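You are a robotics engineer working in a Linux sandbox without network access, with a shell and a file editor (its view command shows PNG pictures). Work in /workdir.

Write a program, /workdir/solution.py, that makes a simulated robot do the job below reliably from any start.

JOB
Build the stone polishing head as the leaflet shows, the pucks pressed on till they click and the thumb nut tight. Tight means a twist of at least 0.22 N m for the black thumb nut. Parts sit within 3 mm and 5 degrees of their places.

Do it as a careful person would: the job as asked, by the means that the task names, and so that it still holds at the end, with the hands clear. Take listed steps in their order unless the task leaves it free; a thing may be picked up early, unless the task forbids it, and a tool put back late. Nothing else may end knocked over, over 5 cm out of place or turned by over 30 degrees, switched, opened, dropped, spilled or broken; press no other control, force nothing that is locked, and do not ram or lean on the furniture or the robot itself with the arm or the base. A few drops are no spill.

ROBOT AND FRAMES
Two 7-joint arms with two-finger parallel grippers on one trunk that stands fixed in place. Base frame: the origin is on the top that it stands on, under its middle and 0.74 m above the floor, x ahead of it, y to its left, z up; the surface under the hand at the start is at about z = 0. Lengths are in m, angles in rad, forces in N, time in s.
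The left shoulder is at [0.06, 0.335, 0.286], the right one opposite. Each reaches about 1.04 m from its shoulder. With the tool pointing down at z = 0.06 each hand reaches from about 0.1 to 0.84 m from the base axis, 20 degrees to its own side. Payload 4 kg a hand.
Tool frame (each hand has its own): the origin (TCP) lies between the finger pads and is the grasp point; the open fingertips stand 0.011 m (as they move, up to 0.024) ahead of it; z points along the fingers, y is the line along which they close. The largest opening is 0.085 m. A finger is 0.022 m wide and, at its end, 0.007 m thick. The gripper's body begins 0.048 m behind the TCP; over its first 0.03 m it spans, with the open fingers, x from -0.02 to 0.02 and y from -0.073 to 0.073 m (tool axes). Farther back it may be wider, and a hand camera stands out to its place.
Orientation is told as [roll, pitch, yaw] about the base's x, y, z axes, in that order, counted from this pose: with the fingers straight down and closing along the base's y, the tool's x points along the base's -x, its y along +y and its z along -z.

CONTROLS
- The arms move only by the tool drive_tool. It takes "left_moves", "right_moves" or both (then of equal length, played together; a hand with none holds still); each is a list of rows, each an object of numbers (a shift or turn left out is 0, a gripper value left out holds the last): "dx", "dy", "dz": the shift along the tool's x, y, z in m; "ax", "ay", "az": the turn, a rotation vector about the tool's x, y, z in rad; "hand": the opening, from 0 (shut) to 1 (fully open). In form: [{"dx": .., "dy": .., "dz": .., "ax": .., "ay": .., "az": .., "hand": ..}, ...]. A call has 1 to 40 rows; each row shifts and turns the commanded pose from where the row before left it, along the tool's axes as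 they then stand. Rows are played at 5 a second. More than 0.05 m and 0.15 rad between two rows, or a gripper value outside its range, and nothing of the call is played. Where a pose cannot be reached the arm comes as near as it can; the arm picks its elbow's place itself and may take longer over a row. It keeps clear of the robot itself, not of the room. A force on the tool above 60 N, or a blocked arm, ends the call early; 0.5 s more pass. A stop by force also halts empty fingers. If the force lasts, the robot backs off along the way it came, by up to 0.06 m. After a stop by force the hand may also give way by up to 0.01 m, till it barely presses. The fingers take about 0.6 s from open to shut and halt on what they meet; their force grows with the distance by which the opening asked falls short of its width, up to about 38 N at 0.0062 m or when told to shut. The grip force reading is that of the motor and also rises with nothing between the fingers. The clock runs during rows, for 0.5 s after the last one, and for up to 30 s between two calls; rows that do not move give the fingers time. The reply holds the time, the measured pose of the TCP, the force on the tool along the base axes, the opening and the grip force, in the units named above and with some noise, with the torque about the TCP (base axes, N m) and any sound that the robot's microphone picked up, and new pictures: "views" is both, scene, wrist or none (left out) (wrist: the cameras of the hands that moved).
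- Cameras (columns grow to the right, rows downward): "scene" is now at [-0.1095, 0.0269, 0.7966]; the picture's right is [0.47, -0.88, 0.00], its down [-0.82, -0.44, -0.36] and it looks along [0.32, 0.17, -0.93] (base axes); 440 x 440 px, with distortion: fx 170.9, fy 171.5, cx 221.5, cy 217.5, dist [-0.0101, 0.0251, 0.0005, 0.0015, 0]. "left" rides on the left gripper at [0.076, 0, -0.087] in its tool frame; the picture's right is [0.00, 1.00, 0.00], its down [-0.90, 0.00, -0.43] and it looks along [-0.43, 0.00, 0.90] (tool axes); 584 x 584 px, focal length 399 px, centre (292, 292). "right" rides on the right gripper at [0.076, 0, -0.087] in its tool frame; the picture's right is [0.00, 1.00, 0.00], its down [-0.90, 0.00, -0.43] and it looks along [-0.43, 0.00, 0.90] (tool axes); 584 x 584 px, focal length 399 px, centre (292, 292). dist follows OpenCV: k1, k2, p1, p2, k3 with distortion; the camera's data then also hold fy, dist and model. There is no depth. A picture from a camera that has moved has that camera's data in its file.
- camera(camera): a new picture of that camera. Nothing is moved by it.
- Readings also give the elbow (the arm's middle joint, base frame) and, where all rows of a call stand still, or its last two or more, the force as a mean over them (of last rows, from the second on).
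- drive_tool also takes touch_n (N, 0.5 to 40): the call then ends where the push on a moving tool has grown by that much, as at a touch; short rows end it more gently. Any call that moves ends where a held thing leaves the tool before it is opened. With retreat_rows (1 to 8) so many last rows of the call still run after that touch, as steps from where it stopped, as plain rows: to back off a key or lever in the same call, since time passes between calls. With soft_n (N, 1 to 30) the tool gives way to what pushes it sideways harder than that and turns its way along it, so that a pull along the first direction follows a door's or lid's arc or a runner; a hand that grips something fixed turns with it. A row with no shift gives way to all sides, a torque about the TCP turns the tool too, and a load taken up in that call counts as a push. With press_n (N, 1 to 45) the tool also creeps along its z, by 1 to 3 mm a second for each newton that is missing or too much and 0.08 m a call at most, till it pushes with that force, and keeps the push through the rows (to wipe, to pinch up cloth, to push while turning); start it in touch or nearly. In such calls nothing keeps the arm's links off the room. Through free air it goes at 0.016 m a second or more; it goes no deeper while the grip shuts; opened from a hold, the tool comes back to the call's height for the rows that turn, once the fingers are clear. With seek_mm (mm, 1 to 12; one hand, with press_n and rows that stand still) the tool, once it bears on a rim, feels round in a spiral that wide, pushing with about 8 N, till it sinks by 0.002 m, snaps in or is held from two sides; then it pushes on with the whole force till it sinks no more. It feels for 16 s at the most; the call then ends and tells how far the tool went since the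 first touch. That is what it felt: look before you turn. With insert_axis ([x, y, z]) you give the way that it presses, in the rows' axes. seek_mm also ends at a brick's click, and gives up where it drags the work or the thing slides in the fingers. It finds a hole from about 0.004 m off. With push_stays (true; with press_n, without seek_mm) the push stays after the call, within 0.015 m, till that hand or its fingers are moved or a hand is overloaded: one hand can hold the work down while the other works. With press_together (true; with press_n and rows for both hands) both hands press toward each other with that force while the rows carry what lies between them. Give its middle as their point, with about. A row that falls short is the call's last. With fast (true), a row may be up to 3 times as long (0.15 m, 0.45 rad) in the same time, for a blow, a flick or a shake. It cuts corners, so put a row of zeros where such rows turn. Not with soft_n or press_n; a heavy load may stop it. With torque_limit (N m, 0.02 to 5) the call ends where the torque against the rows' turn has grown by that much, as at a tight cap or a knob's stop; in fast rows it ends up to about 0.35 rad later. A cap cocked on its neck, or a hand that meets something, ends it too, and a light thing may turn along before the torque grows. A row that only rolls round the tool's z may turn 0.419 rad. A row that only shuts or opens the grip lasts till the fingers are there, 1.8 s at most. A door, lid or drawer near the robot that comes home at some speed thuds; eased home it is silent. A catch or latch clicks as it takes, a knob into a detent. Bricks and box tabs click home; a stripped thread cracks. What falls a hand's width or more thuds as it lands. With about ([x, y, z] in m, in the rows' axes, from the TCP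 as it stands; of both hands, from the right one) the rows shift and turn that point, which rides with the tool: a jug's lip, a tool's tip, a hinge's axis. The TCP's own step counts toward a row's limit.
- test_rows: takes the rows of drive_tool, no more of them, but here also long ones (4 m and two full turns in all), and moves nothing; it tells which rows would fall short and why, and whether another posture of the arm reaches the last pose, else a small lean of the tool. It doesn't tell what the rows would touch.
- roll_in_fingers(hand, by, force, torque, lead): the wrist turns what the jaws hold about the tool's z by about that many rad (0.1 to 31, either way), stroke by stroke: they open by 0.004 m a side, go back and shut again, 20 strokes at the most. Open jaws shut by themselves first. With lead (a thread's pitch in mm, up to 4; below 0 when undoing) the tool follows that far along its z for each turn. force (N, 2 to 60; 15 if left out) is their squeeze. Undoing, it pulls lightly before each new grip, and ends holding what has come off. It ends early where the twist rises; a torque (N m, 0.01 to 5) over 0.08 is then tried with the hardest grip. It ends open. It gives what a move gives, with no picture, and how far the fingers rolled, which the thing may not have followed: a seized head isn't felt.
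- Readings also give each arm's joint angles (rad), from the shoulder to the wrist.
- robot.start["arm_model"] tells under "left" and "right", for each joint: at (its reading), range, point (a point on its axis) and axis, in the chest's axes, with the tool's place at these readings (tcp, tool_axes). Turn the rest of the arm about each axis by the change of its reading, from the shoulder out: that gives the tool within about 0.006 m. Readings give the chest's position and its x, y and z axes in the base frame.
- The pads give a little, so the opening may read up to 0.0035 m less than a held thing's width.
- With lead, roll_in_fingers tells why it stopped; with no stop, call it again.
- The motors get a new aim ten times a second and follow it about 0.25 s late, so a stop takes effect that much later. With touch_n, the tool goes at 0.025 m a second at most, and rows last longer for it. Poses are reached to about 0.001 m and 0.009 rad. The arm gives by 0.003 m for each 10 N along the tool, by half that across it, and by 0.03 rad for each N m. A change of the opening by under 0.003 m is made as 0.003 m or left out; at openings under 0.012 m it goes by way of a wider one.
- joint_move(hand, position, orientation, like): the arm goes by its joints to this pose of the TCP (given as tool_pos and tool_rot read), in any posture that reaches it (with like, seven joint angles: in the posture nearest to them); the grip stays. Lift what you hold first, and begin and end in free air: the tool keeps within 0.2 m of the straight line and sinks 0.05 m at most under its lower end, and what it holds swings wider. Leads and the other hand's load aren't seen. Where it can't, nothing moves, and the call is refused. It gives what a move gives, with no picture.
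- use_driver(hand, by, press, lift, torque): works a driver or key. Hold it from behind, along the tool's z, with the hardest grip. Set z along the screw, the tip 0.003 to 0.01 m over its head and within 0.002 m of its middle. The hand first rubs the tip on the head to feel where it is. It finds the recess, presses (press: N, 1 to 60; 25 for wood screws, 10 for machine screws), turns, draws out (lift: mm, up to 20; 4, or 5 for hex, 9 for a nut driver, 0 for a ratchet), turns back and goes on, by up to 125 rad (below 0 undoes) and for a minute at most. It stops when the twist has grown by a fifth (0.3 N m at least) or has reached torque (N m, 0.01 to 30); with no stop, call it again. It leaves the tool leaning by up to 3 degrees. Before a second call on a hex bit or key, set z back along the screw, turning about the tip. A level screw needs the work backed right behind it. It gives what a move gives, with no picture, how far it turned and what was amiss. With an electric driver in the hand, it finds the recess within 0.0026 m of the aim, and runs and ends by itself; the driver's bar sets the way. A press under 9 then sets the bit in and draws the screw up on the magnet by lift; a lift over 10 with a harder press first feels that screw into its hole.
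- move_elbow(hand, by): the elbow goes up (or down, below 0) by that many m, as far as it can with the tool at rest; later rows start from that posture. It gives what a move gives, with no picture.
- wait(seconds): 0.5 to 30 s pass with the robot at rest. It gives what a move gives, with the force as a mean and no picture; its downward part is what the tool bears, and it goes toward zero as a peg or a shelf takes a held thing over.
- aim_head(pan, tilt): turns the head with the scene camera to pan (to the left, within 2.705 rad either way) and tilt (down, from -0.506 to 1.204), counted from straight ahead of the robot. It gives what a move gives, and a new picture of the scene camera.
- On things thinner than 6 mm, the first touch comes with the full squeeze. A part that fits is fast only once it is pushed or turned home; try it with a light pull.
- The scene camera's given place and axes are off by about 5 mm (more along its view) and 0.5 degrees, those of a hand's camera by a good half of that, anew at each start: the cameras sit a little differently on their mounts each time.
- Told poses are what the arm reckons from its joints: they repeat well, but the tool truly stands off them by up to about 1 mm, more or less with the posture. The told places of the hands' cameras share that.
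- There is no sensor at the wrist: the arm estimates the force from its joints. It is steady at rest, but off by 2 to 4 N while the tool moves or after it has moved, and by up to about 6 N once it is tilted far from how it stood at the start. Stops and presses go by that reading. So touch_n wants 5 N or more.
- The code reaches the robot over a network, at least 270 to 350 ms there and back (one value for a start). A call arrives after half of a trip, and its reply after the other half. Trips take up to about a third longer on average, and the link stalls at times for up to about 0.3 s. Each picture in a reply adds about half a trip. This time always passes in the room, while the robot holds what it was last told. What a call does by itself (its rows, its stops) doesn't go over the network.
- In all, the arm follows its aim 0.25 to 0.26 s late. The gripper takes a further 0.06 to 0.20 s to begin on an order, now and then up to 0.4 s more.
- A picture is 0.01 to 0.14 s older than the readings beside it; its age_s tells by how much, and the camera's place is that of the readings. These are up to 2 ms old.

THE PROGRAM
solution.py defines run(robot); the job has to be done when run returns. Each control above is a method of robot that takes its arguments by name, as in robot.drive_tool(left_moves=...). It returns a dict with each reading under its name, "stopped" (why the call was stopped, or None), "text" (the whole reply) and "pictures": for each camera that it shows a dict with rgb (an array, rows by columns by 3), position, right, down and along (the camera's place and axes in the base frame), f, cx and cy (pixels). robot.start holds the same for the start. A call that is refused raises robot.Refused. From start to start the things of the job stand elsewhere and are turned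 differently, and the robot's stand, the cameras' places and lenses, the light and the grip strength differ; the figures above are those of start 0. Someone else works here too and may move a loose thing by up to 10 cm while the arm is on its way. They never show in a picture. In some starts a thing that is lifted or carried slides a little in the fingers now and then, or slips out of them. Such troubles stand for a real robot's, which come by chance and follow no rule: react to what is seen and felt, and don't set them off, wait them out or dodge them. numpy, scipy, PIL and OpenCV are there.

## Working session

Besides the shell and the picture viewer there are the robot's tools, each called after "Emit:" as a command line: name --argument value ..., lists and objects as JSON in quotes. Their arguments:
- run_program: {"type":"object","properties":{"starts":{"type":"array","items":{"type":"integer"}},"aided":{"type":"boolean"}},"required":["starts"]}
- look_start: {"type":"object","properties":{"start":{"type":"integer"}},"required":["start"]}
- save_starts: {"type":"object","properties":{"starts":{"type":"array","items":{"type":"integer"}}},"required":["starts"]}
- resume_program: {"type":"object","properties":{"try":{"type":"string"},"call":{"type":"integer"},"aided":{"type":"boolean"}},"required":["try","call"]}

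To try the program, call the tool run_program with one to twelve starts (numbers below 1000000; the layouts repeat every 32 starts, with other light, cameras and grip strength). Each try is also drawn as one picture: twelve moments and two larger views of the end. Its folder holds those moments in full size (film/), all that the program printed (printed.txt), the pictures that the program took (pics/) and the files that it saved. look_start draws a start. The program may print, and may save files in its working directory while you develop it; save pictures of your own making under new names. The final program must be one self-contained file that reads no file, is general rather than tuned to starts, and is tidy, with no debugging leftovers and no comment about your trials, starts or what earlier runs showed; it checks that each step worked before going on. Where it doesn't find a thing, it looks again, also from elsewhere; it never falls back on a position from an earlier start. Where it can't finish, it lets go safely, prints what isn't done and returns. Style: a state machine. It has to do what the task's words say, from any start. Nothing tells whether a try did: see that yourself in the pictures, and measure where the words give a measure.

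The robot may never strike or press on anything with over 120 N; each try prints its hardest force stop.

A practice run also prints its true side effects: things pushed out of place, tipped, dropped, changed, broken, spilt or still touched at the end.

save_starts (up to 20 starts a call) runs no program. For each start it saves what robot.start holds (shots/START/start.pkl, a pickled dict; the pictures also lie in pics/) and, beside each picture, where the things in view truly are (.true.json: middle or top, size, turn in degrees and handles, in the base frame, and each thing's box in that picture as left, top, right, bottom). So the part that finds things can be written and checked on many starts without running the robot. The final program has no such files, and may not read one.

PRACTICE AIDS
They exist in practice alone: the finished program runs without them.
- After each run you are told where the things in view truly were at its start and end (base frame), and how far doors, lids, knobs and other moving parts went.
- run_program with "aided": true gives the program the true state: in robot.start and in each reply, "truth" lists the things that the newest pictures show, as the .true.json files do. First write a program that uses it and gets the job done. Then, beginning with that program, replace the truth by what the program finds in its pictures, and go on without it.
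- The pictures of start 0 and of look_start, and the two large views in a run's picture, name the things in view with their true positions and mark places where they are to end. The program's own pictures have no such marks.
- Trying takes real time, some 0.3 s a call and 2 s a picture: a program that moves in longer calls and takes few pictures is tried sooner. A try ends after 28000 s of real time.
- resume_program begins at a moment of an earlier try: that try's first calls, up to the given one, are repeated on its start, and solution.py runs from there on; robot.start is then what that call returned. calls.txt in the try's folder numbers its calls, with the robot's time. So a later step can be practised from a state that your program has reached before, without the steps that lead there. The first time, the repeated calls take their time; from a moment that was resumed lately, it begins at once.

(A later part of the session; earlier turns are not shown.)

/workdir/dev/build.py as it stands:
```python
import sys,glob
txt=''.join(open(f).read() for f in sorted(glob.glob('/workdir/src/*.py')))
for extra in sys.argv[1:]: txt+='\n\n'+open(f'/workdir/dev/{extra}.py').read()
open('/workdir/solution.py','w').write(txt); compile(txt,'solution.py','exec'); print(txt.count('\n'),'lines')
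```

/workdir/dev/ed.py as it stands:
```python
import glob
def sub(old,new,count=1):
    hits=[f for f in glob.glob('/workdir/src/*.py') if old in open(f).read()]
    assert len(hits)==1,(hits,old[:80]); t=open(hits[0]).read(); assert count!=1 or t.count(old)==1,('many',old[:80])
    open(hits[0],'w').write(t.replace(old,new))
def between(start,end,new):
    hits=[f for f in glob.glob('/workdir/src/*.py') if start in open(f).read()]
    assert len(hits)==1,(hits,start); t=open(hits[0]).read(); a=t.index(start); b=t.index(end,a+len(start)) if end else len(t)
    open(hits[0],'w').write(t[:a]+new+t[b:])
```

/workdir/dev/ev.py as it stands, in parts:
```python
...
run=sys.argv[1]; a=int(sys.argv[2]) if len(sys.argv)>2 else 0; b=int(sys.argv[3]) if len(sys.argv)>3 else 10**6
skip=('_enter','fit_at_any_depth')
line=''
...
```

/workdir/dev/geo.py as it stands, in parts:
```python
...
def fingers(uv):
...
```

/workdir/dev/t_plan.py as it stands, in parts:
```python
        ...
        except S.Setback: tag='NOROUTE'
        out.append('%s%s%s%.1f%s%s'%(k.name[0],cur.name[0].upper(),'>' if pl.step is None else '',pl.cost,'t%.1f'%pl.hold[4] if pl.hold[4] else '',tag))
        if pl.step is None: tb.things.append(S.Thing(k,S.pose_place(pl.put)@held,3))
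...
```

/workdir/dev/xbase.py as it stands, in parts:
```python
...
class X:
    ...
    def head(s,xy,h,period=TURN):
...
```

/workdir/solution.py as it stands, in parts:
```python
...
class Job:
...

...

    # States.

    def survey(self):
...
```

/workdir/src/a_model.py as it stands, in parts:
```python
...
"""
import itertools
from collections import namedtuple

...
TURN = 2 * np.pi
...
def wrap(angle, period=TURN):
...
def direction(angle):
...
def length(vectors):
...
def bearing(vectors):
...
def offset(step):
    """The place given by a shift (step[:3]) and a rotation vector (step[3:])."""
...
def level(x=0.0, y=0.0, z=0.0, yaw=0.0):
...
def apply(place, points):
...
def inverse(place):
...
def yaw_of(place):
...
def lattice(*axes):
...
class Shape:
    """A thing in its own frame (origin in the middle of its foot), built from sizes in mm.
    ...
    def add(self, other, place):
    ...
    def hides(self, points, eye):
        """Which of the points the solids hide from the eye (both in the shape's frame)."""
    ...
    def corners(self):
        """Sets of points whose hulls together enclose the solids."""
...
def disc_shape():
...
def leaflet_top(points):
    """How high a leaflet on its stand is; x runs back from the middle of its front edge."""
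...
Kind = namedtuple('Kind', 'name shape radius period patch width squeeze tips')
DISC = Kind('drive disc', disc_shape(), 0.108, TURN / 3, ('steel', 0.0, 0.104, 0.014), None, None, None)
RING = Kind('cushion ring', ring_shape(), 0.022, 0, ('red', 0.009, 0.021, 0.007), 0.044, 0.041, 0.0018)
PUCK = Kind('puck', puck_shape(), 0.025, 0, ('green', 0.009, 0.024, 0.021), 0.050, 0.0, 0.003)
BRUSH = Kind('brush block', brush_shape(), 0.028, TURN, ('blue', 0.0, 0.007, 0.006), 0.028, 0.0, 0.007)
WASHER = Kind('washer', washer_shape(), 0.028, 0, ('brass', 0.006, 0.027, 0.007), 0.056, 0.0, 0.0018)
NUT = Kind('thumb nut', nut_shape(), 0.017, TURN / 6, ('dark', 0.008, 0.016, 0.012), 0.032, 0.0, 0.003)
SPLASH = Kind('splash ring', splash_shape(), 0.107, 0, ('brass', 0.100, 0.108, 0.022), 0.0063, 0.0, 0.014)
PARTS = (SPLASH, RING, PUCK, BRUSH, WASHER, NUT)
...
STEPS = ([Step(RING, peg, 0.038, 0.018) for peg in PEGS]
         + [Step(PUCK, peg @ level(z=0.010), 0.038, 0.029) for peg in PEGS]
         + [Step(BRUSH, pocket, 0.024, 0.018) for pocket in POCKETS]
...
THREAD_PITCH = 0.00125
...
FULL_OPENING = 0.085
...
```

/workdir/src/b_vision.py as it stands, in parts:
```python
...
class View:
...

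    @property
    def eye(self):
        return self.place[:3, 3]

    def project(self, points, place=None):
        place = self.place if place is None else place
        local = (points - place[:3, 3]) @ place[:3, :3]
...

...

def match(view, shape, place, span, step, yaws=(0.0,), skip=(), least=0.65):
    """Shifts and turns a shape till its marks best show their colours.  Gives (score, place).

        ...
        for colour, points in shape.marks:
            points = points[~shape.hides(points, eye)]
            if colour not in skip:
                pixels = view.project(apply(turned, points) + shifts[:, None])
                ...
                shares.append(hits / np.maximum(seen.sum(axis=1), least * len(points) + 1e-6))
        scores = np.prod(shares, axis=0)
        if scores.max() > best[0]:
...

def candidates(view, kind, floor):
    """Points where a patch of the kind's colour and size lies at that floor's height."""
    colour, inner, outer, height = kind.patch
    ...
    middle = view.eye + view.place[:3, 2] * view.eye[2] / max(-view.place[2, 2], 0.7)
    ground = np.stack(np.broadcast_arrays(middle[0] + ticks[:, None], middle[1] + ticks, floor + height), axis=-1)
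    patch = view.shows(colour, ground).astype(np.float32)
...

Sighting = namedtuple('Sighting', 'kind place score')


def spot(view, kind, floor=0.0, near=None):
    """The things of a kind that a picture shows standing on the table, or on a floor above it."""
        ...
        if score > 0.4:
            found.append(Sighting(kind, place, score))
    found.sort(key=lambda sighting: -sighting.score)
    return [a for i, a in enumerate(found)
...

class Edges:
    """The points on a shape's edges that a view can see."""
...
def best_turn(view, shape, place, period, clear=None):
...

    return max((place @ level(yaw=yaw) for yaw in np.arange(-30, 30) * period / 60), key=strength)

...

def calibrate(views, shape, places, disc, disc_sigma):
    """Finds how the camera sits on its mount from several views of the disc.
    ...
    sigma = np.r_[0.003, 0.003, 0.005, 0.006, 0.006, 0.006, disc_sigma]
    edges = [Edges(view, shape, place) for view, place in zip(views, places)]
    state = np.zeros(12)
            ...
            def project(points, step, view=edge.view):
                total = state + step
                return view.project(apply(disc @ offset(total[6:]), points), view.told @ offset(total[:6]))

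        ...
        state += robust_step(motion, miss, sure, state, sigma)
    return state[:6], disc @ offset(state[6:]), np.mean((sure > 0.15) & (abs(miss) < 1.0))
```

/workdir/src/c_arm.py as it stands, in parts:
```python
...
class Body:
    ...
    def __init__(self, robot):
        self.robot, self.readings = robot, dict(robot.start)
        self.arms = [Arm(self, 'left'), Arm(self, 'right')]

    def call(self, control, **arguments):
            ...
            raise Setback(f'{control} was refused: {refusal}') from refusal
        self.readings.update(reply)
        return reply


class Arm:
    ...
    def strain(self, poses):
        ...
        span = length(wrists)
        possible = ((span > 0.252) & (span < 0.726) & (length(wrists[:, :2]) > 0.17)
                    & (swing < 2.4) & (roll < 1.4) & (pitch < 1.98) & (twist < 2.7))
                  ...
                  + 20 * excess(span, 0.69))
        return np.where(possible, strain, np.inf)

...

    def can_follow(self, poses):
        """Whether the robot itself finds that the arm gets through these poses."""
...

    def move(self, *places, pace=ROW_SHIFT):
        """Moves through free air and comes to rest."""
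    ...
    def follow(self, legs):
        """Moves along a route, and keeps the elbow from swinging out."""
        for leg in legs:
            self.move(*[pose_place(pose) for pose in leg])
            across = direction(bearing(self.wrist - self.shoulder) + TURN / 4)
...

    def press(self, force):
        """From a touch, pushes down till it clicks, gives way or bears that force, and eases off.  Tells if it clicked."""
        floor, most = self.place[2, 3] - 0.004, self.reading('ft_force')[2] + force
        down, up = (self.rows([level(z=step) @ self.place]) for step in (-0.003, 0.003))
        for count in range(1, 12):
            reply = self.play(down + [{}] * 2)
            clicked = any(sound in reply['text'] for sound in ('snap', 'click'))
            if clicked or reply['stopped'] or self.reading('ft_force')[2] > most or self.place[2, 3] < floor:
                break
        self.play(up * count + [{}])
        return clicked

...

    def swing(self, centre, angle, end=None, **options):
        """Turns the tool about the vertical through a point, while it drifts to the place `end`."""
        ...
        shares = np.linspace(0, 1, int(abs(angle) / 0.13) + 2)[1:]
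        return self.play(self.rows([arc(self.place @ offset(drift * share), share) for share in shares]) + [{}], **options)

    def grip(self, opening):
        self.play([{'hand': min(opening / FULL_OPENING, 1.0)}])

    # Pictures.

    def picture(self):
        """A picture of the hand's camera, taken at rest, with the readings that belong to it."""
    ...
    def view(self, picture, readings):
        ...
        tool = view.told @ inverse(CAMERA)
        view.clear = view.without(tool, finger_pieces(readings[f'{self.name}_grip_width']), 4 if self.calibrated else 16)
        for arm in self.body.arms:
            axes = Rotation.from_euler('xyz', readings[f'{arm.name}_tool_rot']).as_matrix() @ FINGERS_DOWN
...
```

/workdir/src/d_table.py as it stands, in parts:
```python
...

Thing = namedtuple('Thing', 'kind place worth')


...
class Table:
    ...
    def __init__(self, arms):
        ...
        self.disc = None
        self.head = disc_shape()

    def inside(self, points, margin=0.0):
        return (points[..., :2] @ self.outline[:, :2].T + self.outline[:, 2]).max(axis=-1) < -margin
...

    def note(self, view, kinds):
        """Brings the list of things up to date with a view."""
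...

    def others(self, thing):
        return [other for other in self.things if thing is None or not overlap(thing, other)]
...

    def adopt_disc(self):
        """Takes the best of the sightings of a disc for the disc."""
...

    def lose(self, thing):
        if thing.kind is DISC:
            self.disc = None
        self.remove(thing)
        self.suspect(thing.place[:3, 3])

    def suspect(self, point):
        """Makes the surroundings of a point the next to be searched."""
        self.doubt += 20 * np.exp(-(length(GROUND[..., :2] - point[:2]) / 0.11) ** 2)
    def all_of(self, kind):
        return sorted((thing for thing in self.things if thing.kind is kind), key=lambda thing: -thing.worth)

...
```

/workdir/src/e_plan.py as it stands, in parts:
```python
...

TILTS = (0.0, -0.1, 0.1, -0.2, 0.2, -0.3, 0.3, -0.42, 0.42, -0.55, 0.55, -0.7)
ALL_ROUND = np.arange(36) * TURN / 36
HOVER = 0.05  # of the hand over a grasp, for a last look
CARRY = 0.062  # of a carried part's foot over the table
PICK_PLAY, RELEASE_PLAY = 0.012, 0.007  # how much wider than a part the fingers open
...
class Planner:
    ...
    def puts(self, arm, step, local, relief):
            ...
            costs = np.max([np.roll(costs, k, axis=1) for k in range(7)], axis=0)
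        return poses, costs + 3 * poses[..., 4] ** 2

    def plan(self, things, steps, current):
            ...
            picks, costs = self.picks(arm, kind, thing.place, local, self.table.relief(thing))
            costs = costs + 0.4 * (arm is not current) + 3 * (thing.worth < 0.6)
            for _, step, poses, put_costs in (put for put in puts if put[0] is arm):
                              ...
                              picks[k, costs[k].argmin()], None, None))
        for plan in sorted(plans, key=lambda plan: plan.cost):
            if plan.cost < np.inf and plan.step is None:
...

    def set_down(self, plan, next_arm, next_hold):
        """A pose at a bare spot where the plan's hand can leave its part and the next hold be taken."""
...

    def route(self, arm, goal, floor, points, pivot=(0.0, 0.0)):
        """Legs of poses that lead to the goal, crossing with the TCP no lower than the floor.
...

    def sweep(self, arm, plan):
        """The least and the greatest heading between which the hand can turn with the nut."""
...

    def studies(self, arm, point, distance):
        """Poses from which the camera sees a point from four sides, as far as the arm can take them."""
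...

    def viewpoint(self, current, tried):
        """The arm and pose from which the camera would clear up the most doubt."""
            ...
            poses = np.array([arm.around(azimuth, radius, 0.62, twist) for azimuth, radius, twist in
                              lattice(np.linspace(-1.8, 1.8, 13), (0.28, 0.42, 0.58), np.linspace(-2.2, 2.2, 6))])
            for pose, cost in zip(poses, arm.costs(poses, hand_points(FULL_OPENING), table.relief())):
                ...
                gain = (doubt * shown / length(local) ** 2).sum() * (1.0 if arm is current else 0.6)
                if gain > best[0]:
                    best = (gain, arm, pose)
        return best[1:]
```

View /workdir/dev/m.png

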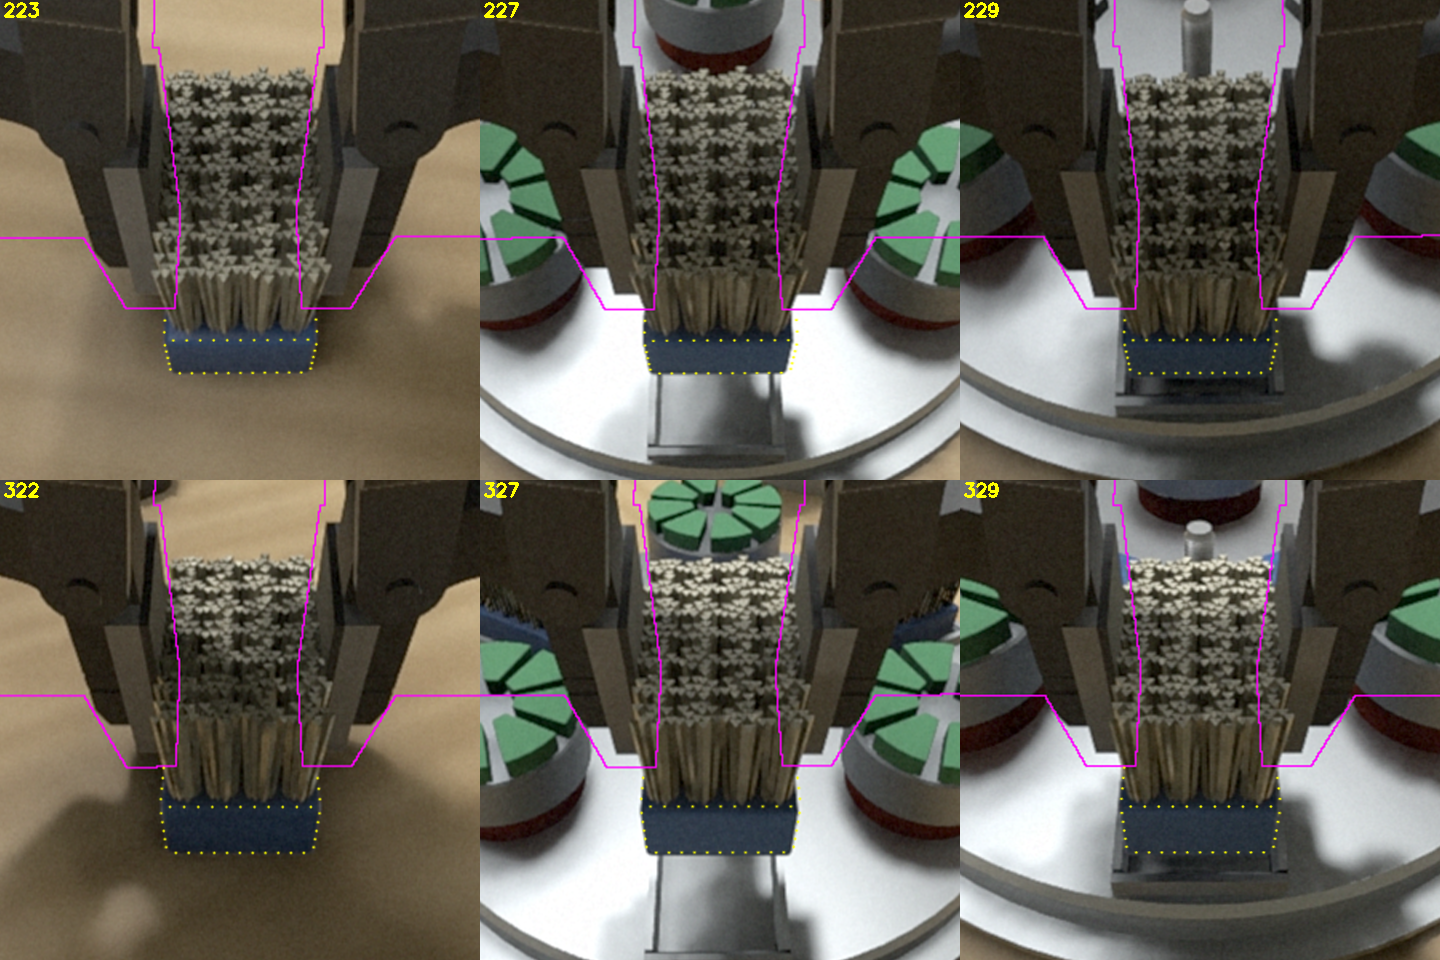

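```bash
cd /workdir/dev; cp -r ../src ../src_014; python3 - <<'E'
from ed import *
# ---- vision
sub("""    return max((place @ level(yaw=yaw) for yaw in np.arange(-30, 30) * period / 60), key=strength)""",
"""    return max((place @ level(yaw=yaw) for yaw in np.arange(-period / 2, period / 2, 0.03)), key=strength)""")
between("def spot(view, kind, floor=0.0, near=None):","    found.sort(",'''def spot(view, kind):
    """The things of a kind that a picture shows standing on the table."""
    found, tried = [], []
    for point in candidates(view, kind):
        if len(tried) == 14 or any(length(point - other) < 0.025 for other in tried):
            continue
        tried.append(point)
        place = level(*point)
        if kind is BRUSH:
            _, place = match(view, kind.shape, place, 0.045, 0.005, np.arange(24) * TURN / 24)
        yaws = np.arange(-3, 4) * 0.05 if kind is BRUSH else (0.0,)
        score, place = match(view, kind.shape, place, 0.01, 0.0015, yaws)
        if score > 0.4:
            found.append(Sighting(kind, place, score))
''')
sub("yaws=(0.0,), skip=(), least=0.65)","yaws=(0.0,), least=0.65)")
between("            points = points[~shape.hides(points, eye)]\n","        scores = np.prod",'''            pixels = view.project(apply(turned, points[~shape.hides(points, eye)]) + shifts[:, None])
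            seen = view.read(view.clear, pixels)
            hits = (view.read(view.colours[colour], pixels) & seen).sum(axis=1)
            shares.append(hits / np.maximum(seen.sum(axis=1), least * seen.shape[1] + 1e-6))
''')
sub('''def candidates(view, kind, floor):
    """Points where a patch of the kind's colour and size lies at that floor's height."""''','''def candidates(view, kind):
    """Points of the table over which a patch of the kind's colour and size lies."""''')
sub("middle[1] + ticks, floor + height)","middle[1] + ticks, height)")
sub("0.032, 0.0, 0.003)","0.032, 0.0, 0.0045)")
# ---- arm
sub('''        self.robot, self.readings = robot, dict(robot.start)
''','''        self.robot, self.readings = robot, dict(robot.start)
        self.clicked = False  # set when a click is heard
''')
sub('''        self.readings.update(reply)
''','''        self.readings.update(reply)
        self.clicked |= any('heard' in line and ('snap' in line or 'click' in line)
                            for line in reply['text'].splitlines())
''')
between("        possible = ((span > 0.252)","        return np.where(possible",'''        possible = ((span > 0.248) & (span < 0.726) & (length(wrists[:, :2]) > 0.17)
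                    & (swing < 2.9) & (roll < 1.4) & (pitch < 1.98) & (twist < 2.7))
        strain = (0.06 * twist ** 2 + 2 * excess(twist, 2.2) + 2 * excess(0.3, pitch) + excess(roll, 0.6)
                  + excess(swing, 2.2) + 20 * excess(span, 0.69) + 20 * excess(0.26, span))
''')
between("    def can_follow(","    def move(","")
between("    def press(self, force):","    def swing(",'''    def press(self, force):
        """From a touch, pushes down till it clicks, gives way or bears that force, and eases off again."""
        floor, most = self.place[2, 3] - 0.004, self.reading('ft_force')[2] + force
        down, up = (self.rows([level(z=step) @ self.place]) for step in (-0.003, 0.003))
        for count in range(1, 14):
            stopped = self.play(down + [{}] * 2)['stopped']
            if stopped or self.body.clicked or self.reading('ft_force')[2] > most or self.place[2, 3] < floor:
                break
        self.play(up * (1 if stopped else count) + [{}])

''')
sub('''        return self.play(self.rows([arc(self.place @ offset(drift * share), share) for share in shares]) + [{}], **options)
''','''        places = [arc(self.place @ offset(drift * share), share) for share in shares]
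        return self.play(self.rows(places) + [{}], **options)
''')
sub('''    def grip(self, opening):
        self.play([{'hand': min(opening / FULL_OPENING, 1.0)}])
''','''    def grip(self, opening):
        self.play([{'hand': min(opening / FULL_OPENING, 1.0)}])

    def pause(self):
        self.play([{}] * 3)
''')
sub('''        view.clear = view.without(tool, finger_pieces(readings[f'{self.name}_grip_width']), 4 if self.calibrated else 16)
''','''        fingers = finger_pieces(readings[f'{self.name}_grip_width'])
        view.clear = view.without(tool, fingers, 4 if self.calibrated else 16)
''')
# ---- table
between("    def note(self, view, kinds):","    def others(",'''    def note(self, *views):
        """Brings the places of the disc and of the loose parts up to date with these views."""
        if self.disc is None:
            discs = [thing for view in views for thing in self._things_in(view, DISC)]
            if discs:
                disc = max(discs, key=lambda thing: thing.worth)
                self.disc, self.things = disc.place, self.others(disc)
        for view in views:
            for thing in list(self.things):
                pixels = view.project(apply(thing.place, thing.kind.shape.marks[0][1]))
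                if view.read(view.clear & view.colours['wood'], pixels).mean() > 0.7 and thing.kind is not SPLASH:
                    self.lose(thing)
            for thing in [thing for kind in PARTS for thing in self._things_in(view, kind)]:
                if all(thing.worth > 0.8 * other.worth for other in self.things if overlap(thing, other)):
                    self.add(thing)

    def _is_free(self, point):
        on_disc = self.disc is not None and length(point[:2] - self.disc[:2, 3]) < DISC.radius + 0.008
        on_leaflet = any(leaflet_top(apply(inverse(place), point)[:2]) for place in self.leaflets)
        return self.inside(point) and not on_disc and not on_leaflet

    def _things_in(self, view, kind):
        shape, turn = self.shape_of(kind), 0.1 * bool(kind.period)
        for score, place in spot(view, kind):
            if self._is_free(place[:3, 3]):
                if kind in (DISC, NUT):
                    place = best_turn(view, shape, place, kind.period)
                found = fit(view, shape, place, (0.004, 0.004, 0, 0, 0, turn), (0.005, 0.005, 0, 0, 0, turn))
                if found.share > 0.3:
                    yield Thing(kind, found.place, score * found.share / length(place[:3, 3] - view.eye))

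    def shape_of(self, kind):
        return self.head if kind is DISC else kind.shape

''')
between("    def adopt_disc(","    def lose(","")
between("    def lose(self, thing):","    def suspect(",'''    def lose(self, thing):
        if thing.kind is DISC:
            self.disc = None
        else:
            self.remove(thing)
        self.suspect(thing.place[:3, 3])

''')
sub('''Sighting = namedtuple('Sighting', 'kind place score')


''','')
sub('"""The things of a kind that a picture shows standing on the table."""','"""The score and place of each thing of a kind that a picture shows standing on the table."""')
between("            found.append(Sighting(","class Edges",'''            found.append((score, place))
    found.sort(key=lambda sighting: -sighting[0])
    return [(score, place) for i, (score, place) in enumerate(found)
            if all(length(place[:2, 3] - better[:2, 3]) > 1.2 * kind.radius for _, better in found[:i])]


''')
sub("0.108, TURN / 3, ('steel'","0.108, TURN, ('steel'")
sub('''        return sorted((thing for thing in self.things if thing.kind is kind), key=lambda thing: -thing.worth)''','''        return [thing for thing in self.things if thing.kind is kind]''')
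# ---- planner
sub("TILTS = (0.0, -0.1, 0.1, -0.2, 0.2, -0.3, 0.3, -0.42, 0.42, -0.55, 0.55, -0.7)","TILTS = [0.0] + [side * tilt for tilt in (0.1, 0.2, 0.29, 0.37, 0.44, 0.51, 0.58, 0.66) for side in (-1, 1)]")
sub("CARRY = 0.062  # of a carried part's foot over the table","CARRY = 0.068  # of a carried part's foot over the table; the splash ring may droop and goes higher")
sub('''        return poses, costs + 3 * poses[..., 4] ** 2
''','''        return poses, costs + 3 * poses[..., 4] ** 2 + 0.7 * abs(poses[..., 4])
''')
sub("costs = costs + 0.4 * (arm is not current) + 3 * (thing.worth < 0.6)","costs = costs + 0.4 * (arm is not current) + 3 * (thing.worth < SURE)")
between("        for plan in sorted(plans, key=lambda plan: plan.cost):","    def set_down(",'''        for plan in sorted((plan for plan in plans if plan.cost < np.inf), key=lambda plan: plan.cost):
            if plan.step is None:
                plan = plan._replace(put=self.set_down(plan, finisher, local[last_costs.min(axis=1).argmin()]))
            if (plan.put is not None and self.reaches(plan.arm, raised(plan.pick, HOVER))
                    and self.carriage(plan, plan.pick, inverse(pose_place(plan.hold)))):
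                return plan
        return None

''')
between("    def route(self, arm, goal","    def sweep(",'''    def route(self, arm, start, goal, floor, points, centre=(0.0, 0.0)):
        """Legs of poses that lead to the goal with the TCP no lower than the floor on the way, or None.

        The way curves round the shoulder, and the points (tool frame) have to stay clear on it.
        The hand turns about a centre that is given in the level frame of its heading.
        """
        def lever(poses):
            return centre[0] * direction(poses[:, 3]) + centre[1] * direction(poses[:, 3] + TURN / 4)

        relief, ends = self.table.relief(), np.array([start, goal])
        wrists = bearing(arm.posture(ends)[1])
        ends[:, 3] = wrists + wrap(ends[:, 3] - wrists)
        spokes = ends[:, :2] + lever(ends) - arm.shoulder[:2]
        radii, azimuths = length(spokes), wrists + wrap(bearing(spokes) - wrists)
        best = (np.inf, None)
        for height, bulge in lattice((floor, floor + 0.06, 0.24, 0.34), (0, -0.07, 0.07, -0.15, 0.15, -0.25, 0.25)):
            detour = 3 * abs(height - floor) + 2 * abs(bulge)
            if detour >= best[0]:
                continue
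            first, last = np.maximum(ends, [-np.inf, -np.inf, height, -np.inf, -np.inf])
            span = length([np.ptp(radii), np.ptp(azimuths) * radii.max(), last[2] - first[2], np.pi * bulge])
            count = int(max(span / 0.038, length(last[3:] - first[3:]) / 0.125)) + 1
            shares = np.linspace(0, 1, 3 * count + 1)
            poses = np.linspace(first, last, len(shares))
            radius = np.interp(shares, (0, 1), radii) + bulge * np.sin(np.pi * shares)
            azimuth = np.interp(shares, (0, 1), azimuths)
            poses[:, :2] = arm.shoulder[:2] + radius[:, None] * direction(azimuth) - lever(poses)
            costs = arm.costs(raised(poses, -0.006), points, relief)
            costs[:3] = np.minimum(costs[:3], 5)
            cost = detour + costs.max() + costs.mean()
            if cost < best[0]:
                best = (cost, poses[::3])
        if best[1] is None:
            return None
        legs = np.array_split(best[1][1:], len(best[1]) // 14 + 1)
        if best[1][0, 2] > ends[0, 2] + 0.002:
            legs.insert(0, best[1][:1])
        if best[1][-1, 2] > ends[1, 2] + 0.002:
            legs.append(ends[1:])
        return legs

    def errand(self, arm, start, goal, opening):
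        """The route of an empty hand."""
        return self.route(arm, start, goal, CARRY + 0.025, hand_points(opening))

    def reaches(self, arm, pose):
        return self.errand(arm, self.ready_pose(arm), pose, 0.06) is not None

    def carriage(self, plan, start, held):
        """The route of a hand that holds the plan's part, to over where it is to be put."""
        kind, hold = plan.thing.kind, plan.hold
        goal = np.r_[plan.put[:2], CARRY + 0.016 * (kind is SPLASH) + hold[2], plan.put[3:]]
        points = np.vstack([hand_points(kind.width), apply(held, kind.shape.points[::2])])
        return self.route(plan.arm, start, goal, goal[2], points, apply(level(yaw=-hold[3]), -hold[:3]))

''')
between("    def studies(","    def viewpoint(",'''    def studies(self, arm, thing):
        """Poses from which the camera sees a thing from four sides, as far as the arm can take them."""
        relief, point, chosen = self.table.relief(), thing.place[:3, 3], []
        azimuth = bearing(point - arm.shoulder)
        for twist, far in ((-2.0, 1.0), (-0.7, 1.25), (0.7, 0.9), (2.0, 1.1)):
            poses = lattice((0,), (0,), (0,), azimuth - twist + np.linspace(-0.5, 0.5, 5), TILTS[:11])
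            sight = apply(CAMERA, np.array([0, -0.08, 1]) * (0.12 + thing.kind.radius) * far)
            poses[:, :3] = point - tool_axes(poses) @ sight
            costs = arm.costs(raised(poses, -0.01), hand_points(FULL_OPENING), relief) + 3 * poses[:, 4] ** 2
            if costs.min() < 3 and self.reaches(arm, poses[costs.argmin()]):
                chosen.append(poses[costs.argmin()])
        return chosen

''')
sub("lattice(np.linspace(-1.8, 1.8, 13), (0.28","lattice(np.linspace(-2.4, 2.4, 17), (0.28")
sub("                if gain > best[0]:\n","                if gain > best[0] and self.reaches(arm, pose):\n")
sub("Thing = namedtuple('Thing', 'kind place worth')\n","""# worth: how well it was seen.  Below SURE it may be something else that looks alike.
Thing = namedtuple('Thing', 'kind place worth')
SURE = 0.6
""")
E
cat > ../src/f_job.py <<'E'


# ------------------------------------------------------------- state machine

MOST_SETBACKS = 16  # while one part is on its way; searches and set-downs count too
TIGHT = 0.33  # N m: the twist that the nut has to bear, with a margin for the reading


class Job:
    """Each state is a method that does one stage of the work and returns the next state."""

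    def __init__(self, robot):
        self.body = Body(robot)
        self.table = Table(self.body.arms)
        self.planner = Planner(self.table)
        self.todo = list(STEPS)
        self.arm = None  # the arm at work; the other one is parked
        self.plan = None
        self.held = None  # the place of the held part in the tool frame
        self.held_share = 0.0  # how well its edges fitted at the grasp
        self.seat = 0.0  # the height at which it should come to bear
        self.left_at = None  # the tool's place, and the part's in it, when the fingers last opened
        self.tamps = 0
        self.viewpoints = []
        self.setbacks = 0

    # Helpers.

    @property
    def kind(self):
        return self.plan.thing.kind

    @property
    def part(self):
        return self.arm.place @ self.held

    def out_of_patience(self):
        self.setbacks += 1
        return self.setbacks > MOST_SETBACKS

    def use(self, arm):
        if arm is not self.arm:
            self.park()
            self.arm = arm
            arm.jump(self.planner.ready_pose(arm))

    def park(self):
        if self.arm is not None:
            self.go(self.planner.ready_pose(self.arm))
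            self.arm.jump(self.planner.rest_pose(self.arm))
            self.arm = None

    def go(self, pose):
        """Takes the empty hand to a pose, by way of the ready pose if there is no other way."""
        arm, ready = self.arm, self.planner.ready_pose(self.arm)
        legs = self.planner.errand(arm, arm.pose, pose, arm.opening)
        if legs is None:
            arm.follow(self.planner.errand(arm, arm.pose, ready, arm.opening))
            legs = self.planner.errand(arm, ready, pose, arm.opening)
        arm.follow(legs)

    def look(self):
        """Takes a picture and brings the map of the table up to date with it."""
        view = self.arm.look()
        self.table.map_wood(view)
        self.table.note(view)
        return view

    def has_grip(self):
        """Whether the fingers press on something of the part's width, now or once they have settled."""
        def presses():
            return self.arm.reading('finger_force') > 1 and abs(self.arm.opening - self.kind.width) < 0.0035

        if not presses():
            self.arm.pause()
        return presses()

    def check_grip(self):
        if not self.has_grip():
            raise Setback(f'the {self.kind.name} is not between the fingers')

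    def take_hold(self):
        if self.kind.squeeze:
            self.arm.grip(self.kind.squeeze + 0.005)
        self.arm.grip(self.kind.squeeze)
        self.check_grip()

    def let_go(self):
        self.left_at, self.held = (self.arm.place, self.held), None
        self.arm.grip(self.kind.width + RELEASE_PLAY)
        self.arm.rise(HOVER)

    def find_in_hand(self, view, span, sigma):
        """Measures how the part lies in the fingers; x is the hand's heading and z is up.  Gives the fit."""
        tool = self.arm.place
        frame = level(*tool[:3, 3], self.arm.pose[3])
        local = inverse(frame) @ self.part
        squash = np.diag([1, self.arm.opening / RING.width if self.kind is RING else 1, 1, 1])
        found = fit(view, Shape().add(self.kind.shape, squash @ local), frame, span, sigma)
        return Fit(inverse(tool) @ found.place @ local, found.share)

    def track_in_hand(self, view):
        """Follows a part that slides in the fingers, which it mostly does under its own weight."""
        self.check_grip()
        found = self.find_in_hand(view, (0, 0, 0.007, 0, 0, 0), (0.0001, 0.0003, 0.005, 0.002, 0.006, 0.002))
        if found.share < 0.7 * self.held_share and self.kind is not BRUSH:  # Too little of a brush is in view.
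            loose = self.find_in_hand(view, (0.008, 0, 0.008, 0, 0.2, 0), (0.005, 0.001, 0.005, 0.01, 0.2, 0.01))
            found = loose if loose.share > found.share + 0.2 else found
        if found.share > 0.7 * self.held_share:
            self.held = found.place

    def find_disc(self, view, part):
        """Gives the disc's place as this view has it, round the part at the given place."""
        clear = view.without(part, self.kind.shape.corners(), 4)
        for span in ((0.003, 0.003, 0.0015, 0, 0, 0), (0.008, 0.008, 0, 0, 0, 0.08)):
            found = fit(view, self.table.head, self.table.disc, span, (0.003, 0.003, 0.001, 0.002, 0.002, 0.02), clear)
            if found.share > 0.38:
                self.table.disc = level(*found.place[:2, 3], 0, yaw_of(found.place))
                return found.place
        self.table.lose(Thing(DISC, self.table.disc, 0))
        self.arm.calibrated = False
        raise Setback('the drive disc is not where it was')

    def bring(self, goal, height):
        """Shifts and turns the hand till the part is level and that high over a place."""
        yaw = yaw_of(goal if self.kind is BRUSH else self.part)
        self.arm.move(level(*goal[:2, 3], height, yaw) @ inverse(self.held), pace=0.012)

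    # States.

    def survey(self):
        """Looks all round from high up with both hands, and maps the table and what lies on it."""
        arms = sorted(self.body.arms, key=lambda arm: arm.side * arm.place[1, 3])
        for arm in arms:
            arm.rise(max(0.36 - arm.place[2, 3], 0))
        for arm in arms:
            arm.jump(self.planner.ready_pose(arm, -2.35))
        views = []
        for arm in arms:
            pictures = [arm.picture()]
            for twist in (-0.78, 0.78, 2.35):
                arm.move(pose_place(self.planner.ready_pose(arm, twist)))
                pictures.append(arm.picture())
            arm.tone = wood_tone([picture for picture, _ in pictures])
            views += [arm.view(*picture) for picture in pictures]
        for view in views:
            self.table.map_wood(view)
        self.table.map_furniture()
        self.table.note(*views)
        for arm in arms:
            arm.jump(self.planner.rest_pose(arm))
        self.table.surveyed = True
        return self.choose

    def choose(self):
        """Plans how to get the next part of the leaflet to its place."""
        if not self.todo:
            return self.finish
        if self.table.disc is None:
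            return self.search
        kind = self.todo[0].kind
        things = [thing for thing in self.table.all_of(kind) if thing.worth > SURE or len(self.viewpoints) > 2]
        self.plan = self.planner.plan(things, [step for step in self.todo if step.kind is kind], self.arm)
        if self.plan is None:
            return self.search
        self.use(self.plan.arm)
        return self.approach if self.arm.calibrated else self.calibrate

    def search(self):
        """Looks from a new side at where a missing thing is most likely to be."""
        arm, pose = self.planner.viewpoint(self.arm, self.viewpoints)
        if self.out_of_patience() or arm is None:
            return self.give_up
        self.viewpoints.append(pose)
        self.use(arm)
        self.go(pose)
        self.look()
        return self.choose

    def calibrate(self):
        """Finds how the camera sits on this hand from views of one thing, best the disc, from several sides."""
        options = [(thing, self.planner.studies(self.arm, thing))
                   for thing in (Thing(DISC, self.table.disc, 0), self.plan.thing)]
        thing, poses = max(options, key=lambda option: min(len(option[1]), 3))
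        shape, turn = self.table.shape_of(thing.kind), 0.1 * bool(thing.kind.period)
        views, places = [], []
        for pose in poses:
            self.go(pose)
            view = self.arm.look()
            found = fit_at_any_depth(view, thing.kind, shape, thing.place)
            if found.share > 0.45:
                views.append(view)
                places.append(found.place)
        if len(views) >= 2:
            mount, place, share = fit_mount(views, shape, places, thing.place, turn)
            if share > 0.45:
                self.arm.mount, self.arm.calibrated = mount, True
                place = level(*place[:2, 3], 0, yaw_of(place))
                if thing.kind is DISC:
                    self.table.disc = place
                else:
                    self.table.add(thing._replace(place=place))
                return self.choose
        self.table.lose(thing)
        raise Setback(f'the {thing.kind.name} is not where it was')

    def approach(self):
        """Takes the hand over the part, and makes sure of the part's place from there."""
        thing, kind = self.plan.thing, self.kind
        self.arm.grip(kind.width + PICK_PLAY)
        self.go(raised(self.plan.pick, HOVER))
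        view = self.look()
        turn = 0.15 * bool(kind.period)
        score, place = match(view, kind.shape, thing.place, 0.012, 0.001, np.unique([-turn, 0, turn]), least=0.2)
        if kind is NUT:
            place = best_turn(view, kind.shape, place, kind.period)
        found = fit(view, kind.shape, place, (0.002, 0.002, 0, 0, 0, turn), (0.003, 0.003, 0, 0, 0, turn))
        if score < 0.4 or found.share < 0.35:
            self.table.lose(thing)
            self.table.note(view)
            raise Setback(f'the {kind.name} is not where it was')
        pick = place_pose(found.place @ inverse(thing.place) @ pose_place(self.plan.pick))
        thing = Thing(kind, found.place, score * found.share / length(found.place[:3, 3] - view.eye))
        self.table.add(thing)
        if self.arm.costs(pick, hand_points(kind.width + PICK_PLAY), self.table.relief(thing)) == np.inf:
            raise Setback(f'there is no room for this hold on the {kind.name}')
        self.plan = self.plan._replace(thing=thing, pick=pick)
        return self.grasp

    def grasp(self):
        """Takes the part, and measures how it lies in the fingers while it still stands on the table."""
        arm, kind, pick = self.arm, self.kind, self.plan.pick
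        arm.move(pose_place(raised(pick, HOVER - 0.01)))
        if arm.lower(arm.place[2, 3] - pick[2] - 0.003):
            raise Setback(f'the fingers met something on the way to the {kind.name}')
        arm.move(pose_place(pick))
        self.take_hold()
        self.held = inverse(arm.place) @ pose_place(pick) @ inverse(pose_place(self.plan.hold))
        self.held, self.held_share = self.find_in_hand(arm.look(), (0.002, 0.002, 0, 0, 0, 0),
                                                       (0.001, 0.002, 0, 0, 0, 0.02 * bool(kind.period)))
        self.table.remove(self.plan.thing)
        return self.carry

    def carry(self):
        self.arm.rise(0.02)
        self.arm.follow(self.planner.carriage(self.plan, self.arm.pose, self.held))
        self.check_grip()
        return self.set_down if self.plan.step is None else self.align

    def set_down(self):
        """Leaves the part on a bare spot, from where it can be taken to its place."""
        self.track_in_hand(self.arm.look())
        self.bring(self.part, CARRY - 0.02)
        self.arm.lower(self.part[2, 3] + 0.003)
        if self.part[2, 3] > 0.008:
            raise Setback(f'the {self.kind.name} met something over the table')
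        self.table.add(Thing(self.kind, level(*self.part[:2, 3], 0, yaw_of(self.part)), self.plan.thing.worth))
        self.let_go()
        return self.give_up if self.out_of_patience() else self.choose

    def align(self):
        """Brings the part just over its place, judging both from the same pictures."""
        step = self.plan.step
        for _ in range(6):
            view = self.arm.look()
            self.track_in_hand(view)
            goal = self.find_disc(view, self.part) @ step.site
            height = goal[2, 3] - step.site[2, 3] + step.entry + 0.003
            miss, low = length(goal[:2, 3] - self.part[:2, 3]), abs(self.part[2, 3] - height) < 0.002
            if low and miss < 0.0005:
                break
            if miss > 0.002:
                self.bring(goal, max(self.part[2, 3], height))
            self.bring(goal, height)
            if low and miss < 0.001:
                break
        self.seat = goal[2, 3] - step.site[2, 3] + step.stop
        return self.insert

    def insert(self):
        """Lowers the part into its place, feeling for the way in if it is caught."""
        self.body.clicked, self.tamps = False, 0
        self.arm.lower(self.part[2, 3] - self.seat + 0.005, pace=0.002)
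        print('   gap %.1f' % ((self.part[2, 3] - self.seat) * 1000), end='')  # DEBUG
        if self.part[2, 3] > self.seat + 0.0015:
            self.arm.seek(12)
            print(' seek %.1f' % ((self.part[2, 3] - self.seat) * 1000), end='')  # DEBUG
        self.check_grip()
        if self.part[2, 3] > self.seat + 0.0024:
            raise Setback(f'the {self.kind.name} did not go in')
        return {PUCK.name: self.click, NUT.name: self.screw}.get(self.kind.name, self.release)

    def click(self):
        """Presses the puck home in the grip; where that slides, the fingertips have to do it from above."""
        self.arm.press(30)
        self.let_go()
        return self.check if self.body.clicked else self.tamp

    def tamp(self):
        """Pushes the part home from above with the fingertips."""
        self.tamps += 1
        self.arm.grip(0.022)
        self.arm.lower(HOVER)
        self.arm.press(26 + 10 * self.tamps if self.kind is PUCK else 10)
        print('   tamp', self.kind.name, self.body.clicked, end='')  # DEBUG
        self.arm.move(level(z=HOVER) @ self.left_at[0], pace=0.015)
        self.arm.grip(self.kind.width + RELEASE_PLAY)
        return self.check

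    def screw(self):
        """Turns the nut down stroke by stroke, till it has twice borne the twist that makes it tight."""
        arm, start, centre = self.arm, self.arm.place, self.part[:2, 3]
        travel = self.plan.step.stop - self.plan.step.site[2, 3]
        low, high = self.planner.sweep(arm, self.plan) - self.plan.put[3] + wrap(self.plan.put[3] - arm.pose[3])
        angle, turned, firm = 0.0, 0.0, 0
        for _ in range(80):
            stroke, twist = self.stroke(centre, low - angle)
            angle, turned = angle + stroke, turned - stroke
            firm = firm + 1 if twist > TIGHT else 0
            print(' [%.1f %.2f]' % (turned / TURN, twist), end='')  # DEBUG
            if firm == 2:
                return self.release
            if turned > 11 * TURN:
                break
            back = (high - angle + 0.02) // NUT.period * NUT.period if angle < low + 0.6 else 0.0
            angle += back
            sunk = min(turned / TURN * THREAD_PITCH, travel - 0.001)
            arm.swing(centre, back, level(*centre, -sunk, angle) @ level(*-centre) @ start)
            self.take_hold()
        raise Setback('the thumb nut does not get tight')

    def release(self):
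        self.let_go()
        return self.check

    def check(self):
        """Makes sure from a picture that the part sits in its place, and that a puck has clicked."""
        step, view = self.plan.step, self.arm.look()
        disc = self.find_disc(view, self.table.disc @ step.site)
        site = disc @ step.site
        if self.kind is NUT:
            site = best_turn(view, NUT.shape, site, NUT.period)
        found = fit(view, self.kind.shape, site, (0, 0, 0.008, 0, 0, 0), (0.0004, 0.0004, 0.005, 0.02, 0.02, 0))
        rise = abs(apply(inverse(site) @ found.place, self.kind.shape.points)[:, 2] - self.kind.shape.points[:, 2]).max()
        print('   check', self.kind.name[:2], round(found.share, 2), round(rise * 1000, 1))  # DEBUG
        if found.share > 0.4 and rise < 0.003 and (self.body.clicked or self.kind is not PUCK):
            self.table.head.add(self.kind.shape, inverse(disc) @ site)
            self.todo = [other for other in self.todo if other is not step]
            self.setbacks, self.viewpoints = 0, []
            return self.choose
        return self.tamp if self.kind in (RING, PUCK) and self.tamps < 2 else self.retake

    def retake(self):
        """Takes a part that does not sit right off the disc again."""
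        place, self.held = self.left_at
        self.arm.lower(self.arm.place[2, 3] - place[2, 3])
        self.take_hold()
        raise Setback(f'the {self.kind.name} does not sit right')

    def recover(self):
        """Gets the hand clear after a setback; a part that it still holds goes back to the table."""
        if self.out_of_patience():
            return self.give_up
        if self.arm is None:
            return self.choose if self.table.surveyed else self.survey
        plan = self.plan
        if self.held is not None and self.has_grip():
            self.planner.failed.append((self.arm, plan.put))
            spot = None if plan.step else self.planner.set_down(plan, self.arm, plan.hold)
            self.plan = plan._replace(put=plan.pick if spot is None else spot, step=None)
            return self.carry
        dropped, self.held = self.held is not None, None
        if dropped:
            self.table.suspect(self.arm.place[:3, 3])
        elif plan is not None:
            self.planner.failed.append((self.arm, plan.pick))
        self.arm.grip(self.arm.opening + 0.006)
        self.arm.rise(max(CARRY + 0.03 - self.arm.place[2, 3], 0))
        return self.search if dropped else self.choose

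    def give_up(self):
        """Puts down what the hand holds, gets clear and tells what is left."""
        print('Not done:', ', '.join(step.kind.name for step in self.todo))
        with contextlib.suppress(Setback):
            if self.held is not None:
                self.arm.lower(max(self.part[2, 3], 0) + 0.003)
                self.let_go()
            self.park()

    def finish(self):
        self.park()
        print('The polishing head is built.')


def run(robot):
    job = Job(robot)
    state = job.survey
    while state is not None:
        try:
            state = state()
        except Setback as setback:
            print(f'{state.__name__}: {setback}')
            state = job.recover
E
python3 - <<'E'
from ed import *
sub("    # States.\n",'''    def stroke(self, centre, angle):
        """Turns the nut by up to that angle under a light push, and opens the fingers.

        Gives the angle by which the hand has turned and the twist that the nut bore at the end.
        """
        arm, heading = self.arm, self.arm.pose[3]
        arm.move(level(z=-0.0025) @ arm.place)
        end = level(*centre, angle / TURN * THREAD_PITCH, angle) @ level(*-centre) @ arm.place
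        if arm.swing(centre, angle, end, torque_limit=0.4)['stopped']:
            arm.swing(centre, -0.08)
        else:
            arm.move(level(z=0.0025) @ arm.place)
        twist = arm.reading('torque')[2]
        arm.grip(NUT.width + RELEASE_PLAY)
        return (arm.pose[3] - heading - 0.3) % -TURN + 0.3, twist - arm.reading('torque')[2]

    # States.
''')
sub("import itertools\n","import contextlib\nimport itertools\n")
sub('''    @property
    def opening(self):''','''    @property
    def pose(self):
        return place_pose(self.place)

    @property
    def opening(self):''')
sub('''        for leg in legs:
            self.move(''','''        if legs is None:
            raise Setback(f'no clear way for the {self.name} hand')
        for leg in legs:
            self.move(''')
sub("        self.head = disc_shape()\n","        self.head = disc_shape()\n        self.surveyed = False\n")
between("def calibrate(views, shape","    edges = [Edges",'''def fit_mount(views, shape, places, guess, turn):
    """Finds how the camera sits on its mount from several views of one thing on the table.

    places holds where each view by itself puts the thing, and turn how far its yaw may be off.
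    Gives the mount's error, the thing's place and the share of edge points that agree.
    """
    sigma = np.array([0.003, 0.003, 0.005, 0.006, 0.006, 0.006, 0.01, 0.01, 0.0003, 0.002, 0.002, turn])
''')
sub("apply(disc @ offset(total[6:]), points)","apply(guess @ offset(total[6:]), points)")
sub("return state[:6], disc @ offset(state[6:])","return state[:6], guess @ offset(state[6:])")
t=open('t_plan.py').read()
a=t.index("        try:\n"); b=t.index("        out.append('%s%s")
t=t[:a]+"""        legs=P.carriage(pl,pl.pick,held); z=max(l[:,2].max() for l in legs)-legs[-1][-1,2]
        if z>.01: tag='^%.2f'%z
"""+t[b:]
open('t_plan.py','w').write(t)
E
sed -i "s/skip=('_enter','fit_at_any_depth')/skip=('_enter','_things_in','fit_at_any_depth')/" ev.py
python3 build.py harness; (python3 t_plan.py $(seq 0 15) > p0.txt &  python3 t_plan.py $(seq 16 31) > p1.txt; wait); cat p0.txt p1.txt | cut -c1-230
```

```text
1733 lines
0 cR0.4 cR0.0 cR0.3t0.1 pR0.0 pR0.0 pR0.0 bR0.3 bR0.5 bL2.3t0.1 wL1.1 tL0.4t0.1 sL0.3 5s
1 cL0.4 cL0.1 cL>3.1t0.5 cL0.2 pL0.0 pL0.0 pL0.3t0.1 bL0.4 bL0.6t0.1 bR>2.3 bL0.6 wL>3.8t0.5 wL0.9 tL0.6 sL0.2 6s
2 cR0.4 cR0.0 cR0.2t0.1 pR0.0 pR0.0 pR0.0 bR0.2t-0.1 bR0.3 bR0.5 wR1.5t-0.1 tR0.2 sL0.6 5s
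3 cR0.4 cR0.0 cL0.9t0.1 pL0.0 pL0.0 pL0.1 bL0.2 bL0.4 bR0.9t0.1 wR1.0 tR0.2 sL0.6 5s
4 cL0.4 cL0.5t0.1 cR0.9t-0.2 pR0.3t-0.1 pR0.4t-0.1 pR>2.4t0.3 pL0.4 bL0.3 bL0.4 bL0.5t0.1 wL1.0 tL0.2 sL0.2 5s
5 cR0.4 cR0.0 cR0.1 pR0.0 pL1.3t0.2 pR3.9t0.4 bR0.3 bR0.5 bR0.6t0.1 wR0.9 tR0.5t0.1 sL0.7 5s
6 cL0.6t0.1 cL0.9t0.2 cR1.1t-0.1^0.06 pR0.0 pL0.5 pL0.8t0.2 bL0.5t0.1 bL1.3t0.2 bL4.0t0.5 wL1.8t0.2 tL1.1t0.2 sL0.4 4s
7 cL0.4 cL0.1 cL>3.1t0.5 cL0.0 pL0.0 pL0.0 pL0.2t0.1 bL0.3 bL0.6t0.1 FAIL brush block 3s
8 cR0.4 cR0.0 cR0.3t0.1 pR0.0 pR0.0 pR0.3t0.1 bR0.1 bR0.4 bR0.5 wR0.9 tR0.4t0.1 sL0.7 4s
9 cR0.4 cR0.1t-0.1 cR0.4t-0.2 pR0.0 pR0.0 pR1.6t-0.4^0.06 bR0.4 bR0.5t0.1 bR2.5t0.2^0.06 wL1.5 tL0.2 sL0.2 5s
10 cL0.4 cL0.2t0.1 cL0.7t0.2 pL0.2t0.1 pL0.2t0.1 pL1.4t0.3 bL0.4 bL0.5t0.1 bR>2.6t0.1 bL0.7t0.1 wL0.9 tL0.9t0.2 sL0.2 5s
11 cL0.7t0.1 cR>2.1t-0.2 cL0.4 cL>3.1t0.5 cL0.1 pL0.3t0.1 pL1.3t0.3 FAIL puck 3s
12 cL0.5 cL0.3t0.1 cL>1.8 cR0.6t-0.1 pR0.2t-0.1 pL0.4 pL0.3t0.1 bL0.4 bL1.2t0.2 bL2.4t0.4 wL1.6t0.2 tL0.6t0.1 sL0.3 5s
13 cL0.4 cL0.0 cL2.0t0.4 pL0.2t0.1 pL3.8t0.5 FAIL puck 2s
14 cR0.4 cR0.0 cR0.1 pR0.0 pL0.4 pR1.5t-0.3 bR0.2 bR0.4 bR0.6t-0.1 wR0.9 tR0.3 sL0.8t0.1 4s
15 cR0.4 cR0.0 cR0.1 pR0.0 pR0.0 pL0.4 bL0.2 bL0.2 bL0.5 wL1.2t0.1 tL1.8 sL0.2 4s
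16 cL0.4 cL0.2t0.1 cL0.7t0.2 pL0.0 pL0.0 pR2.3t0.3 bR0.3 bL0.7 bR>2.4 bL0.8t0.1 wL1.6t0.2 tL0.8 sL0.2 5s
17 cL0.4 cL0.2t0.1 cL0.3t0.1 pL0.0 pL0.0 pL0.2t0.1 bL0.4 bL0.6t0.1 bR>2.6 bL0.9t0.1 wL0.9 tL0.2 sL0.2 5s
18 cR0.4 cL0.4 cL2.1t0.3 pL0.0 pL0.1 pL0.4t-0.1 bL0.4 bL0.4 bR0.6t0.1 wR1.0 tL0.8 sL0.3 4s
19 cL0.6t0.1 cL1.3t0.3 cR>2.6t0.2 cL0.4 pL0.0 pL0.4t0.1 pL0.7t0.2 bL0.2 bL0.5 bR>3.5t0.4 bL1.0t0.1 wL1.1t0.1 tL0.2 sL0.2 5s
20 cR0.4 cR0.2 cL0.4 pL0.0 pL0.0 pL0.4t0.1 bL0.4 bL0.4t0.1 bL0.5 wL0.9 tL0.2 sL0.2 4s
21 cL0.4 cL0.3t0.1 FAIL cushion ring 1s
22 cR0.4 cR0.2t0.1 cR0.3t-0.1 pR0.0 pR0.0 pL0.4 bL0.3 bL0.6t0.1 bR1.0 wR0.9 tL0.7 sL0.2 4s
23 cL0.4 cL0.7t0.2 cR>2.9t0.3 cL0.6 pL0.0 pL0.2t0.1 pL1.4t0.3 bL0.3 bL0.4 bL0.5 wL1.1t0.1 tL0.2 sL0.2 5s
24 cL0.4 cL0.4t0.1 cR>2.7t0.3 cL0.6t0.1 pL0.0 pL0.0 pL0.2t0.1 bL0.4 bL0.5 bR>2.5t-0.1 bL0.8t0.1 wL1.4 tL0.2 sL0.3 5s
25 cL0.4 cL0.4t0.1 cL0.7t0.2 pL0.0 pL0.1 pL0.4t0.1 bL0.2 bL0.4 bL1.0t0.2 wL1.1 tL2.2t0.4 sL0.3 4s
26 cL0.4 cR0.4 cR1.8t0.3 pR0.0 pR0.1 pL0.7 bL0.2 bL0.3 bR>2.5t-0.3 bR0.4 wR1.6t0.2 tR0.2 sR0.3 6s
27 cR0.4 cR0.1 cR0.1 pR0.0 pR0.4t0.1 pR1.5t0.3 bR0.2 bR0.4 bR0.6t0.1 wR1.2t0.1 tR0.3 sL0.7 4s
28 cL0.4 FAIL cushion ring 0s
29 cR0.4 cR0.0 cR0.2 pR0.2 pR0.2 pL0.8t0.1 bL0.3 bL0.4 bR1.1 wR0.9 tR0.1 sR0.3 4s
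30 cR0.4 cR0.2 cL0.6t0.1 pL0.1^0.06 pR0.4 pR0.0 bR0.3 bR0.4 bL>2.4 bR0.7 wR0.9 tR0.2 sL0.8t0.1 5s
31 cR0.4 cR0.2t0.1 cL0.8t0.1 pL0.0 pL0.3t0.1 pR0.4 bR0.3 bR0.5 bL0.9 wL1.2 tL0.2 sL0.3 4s
```

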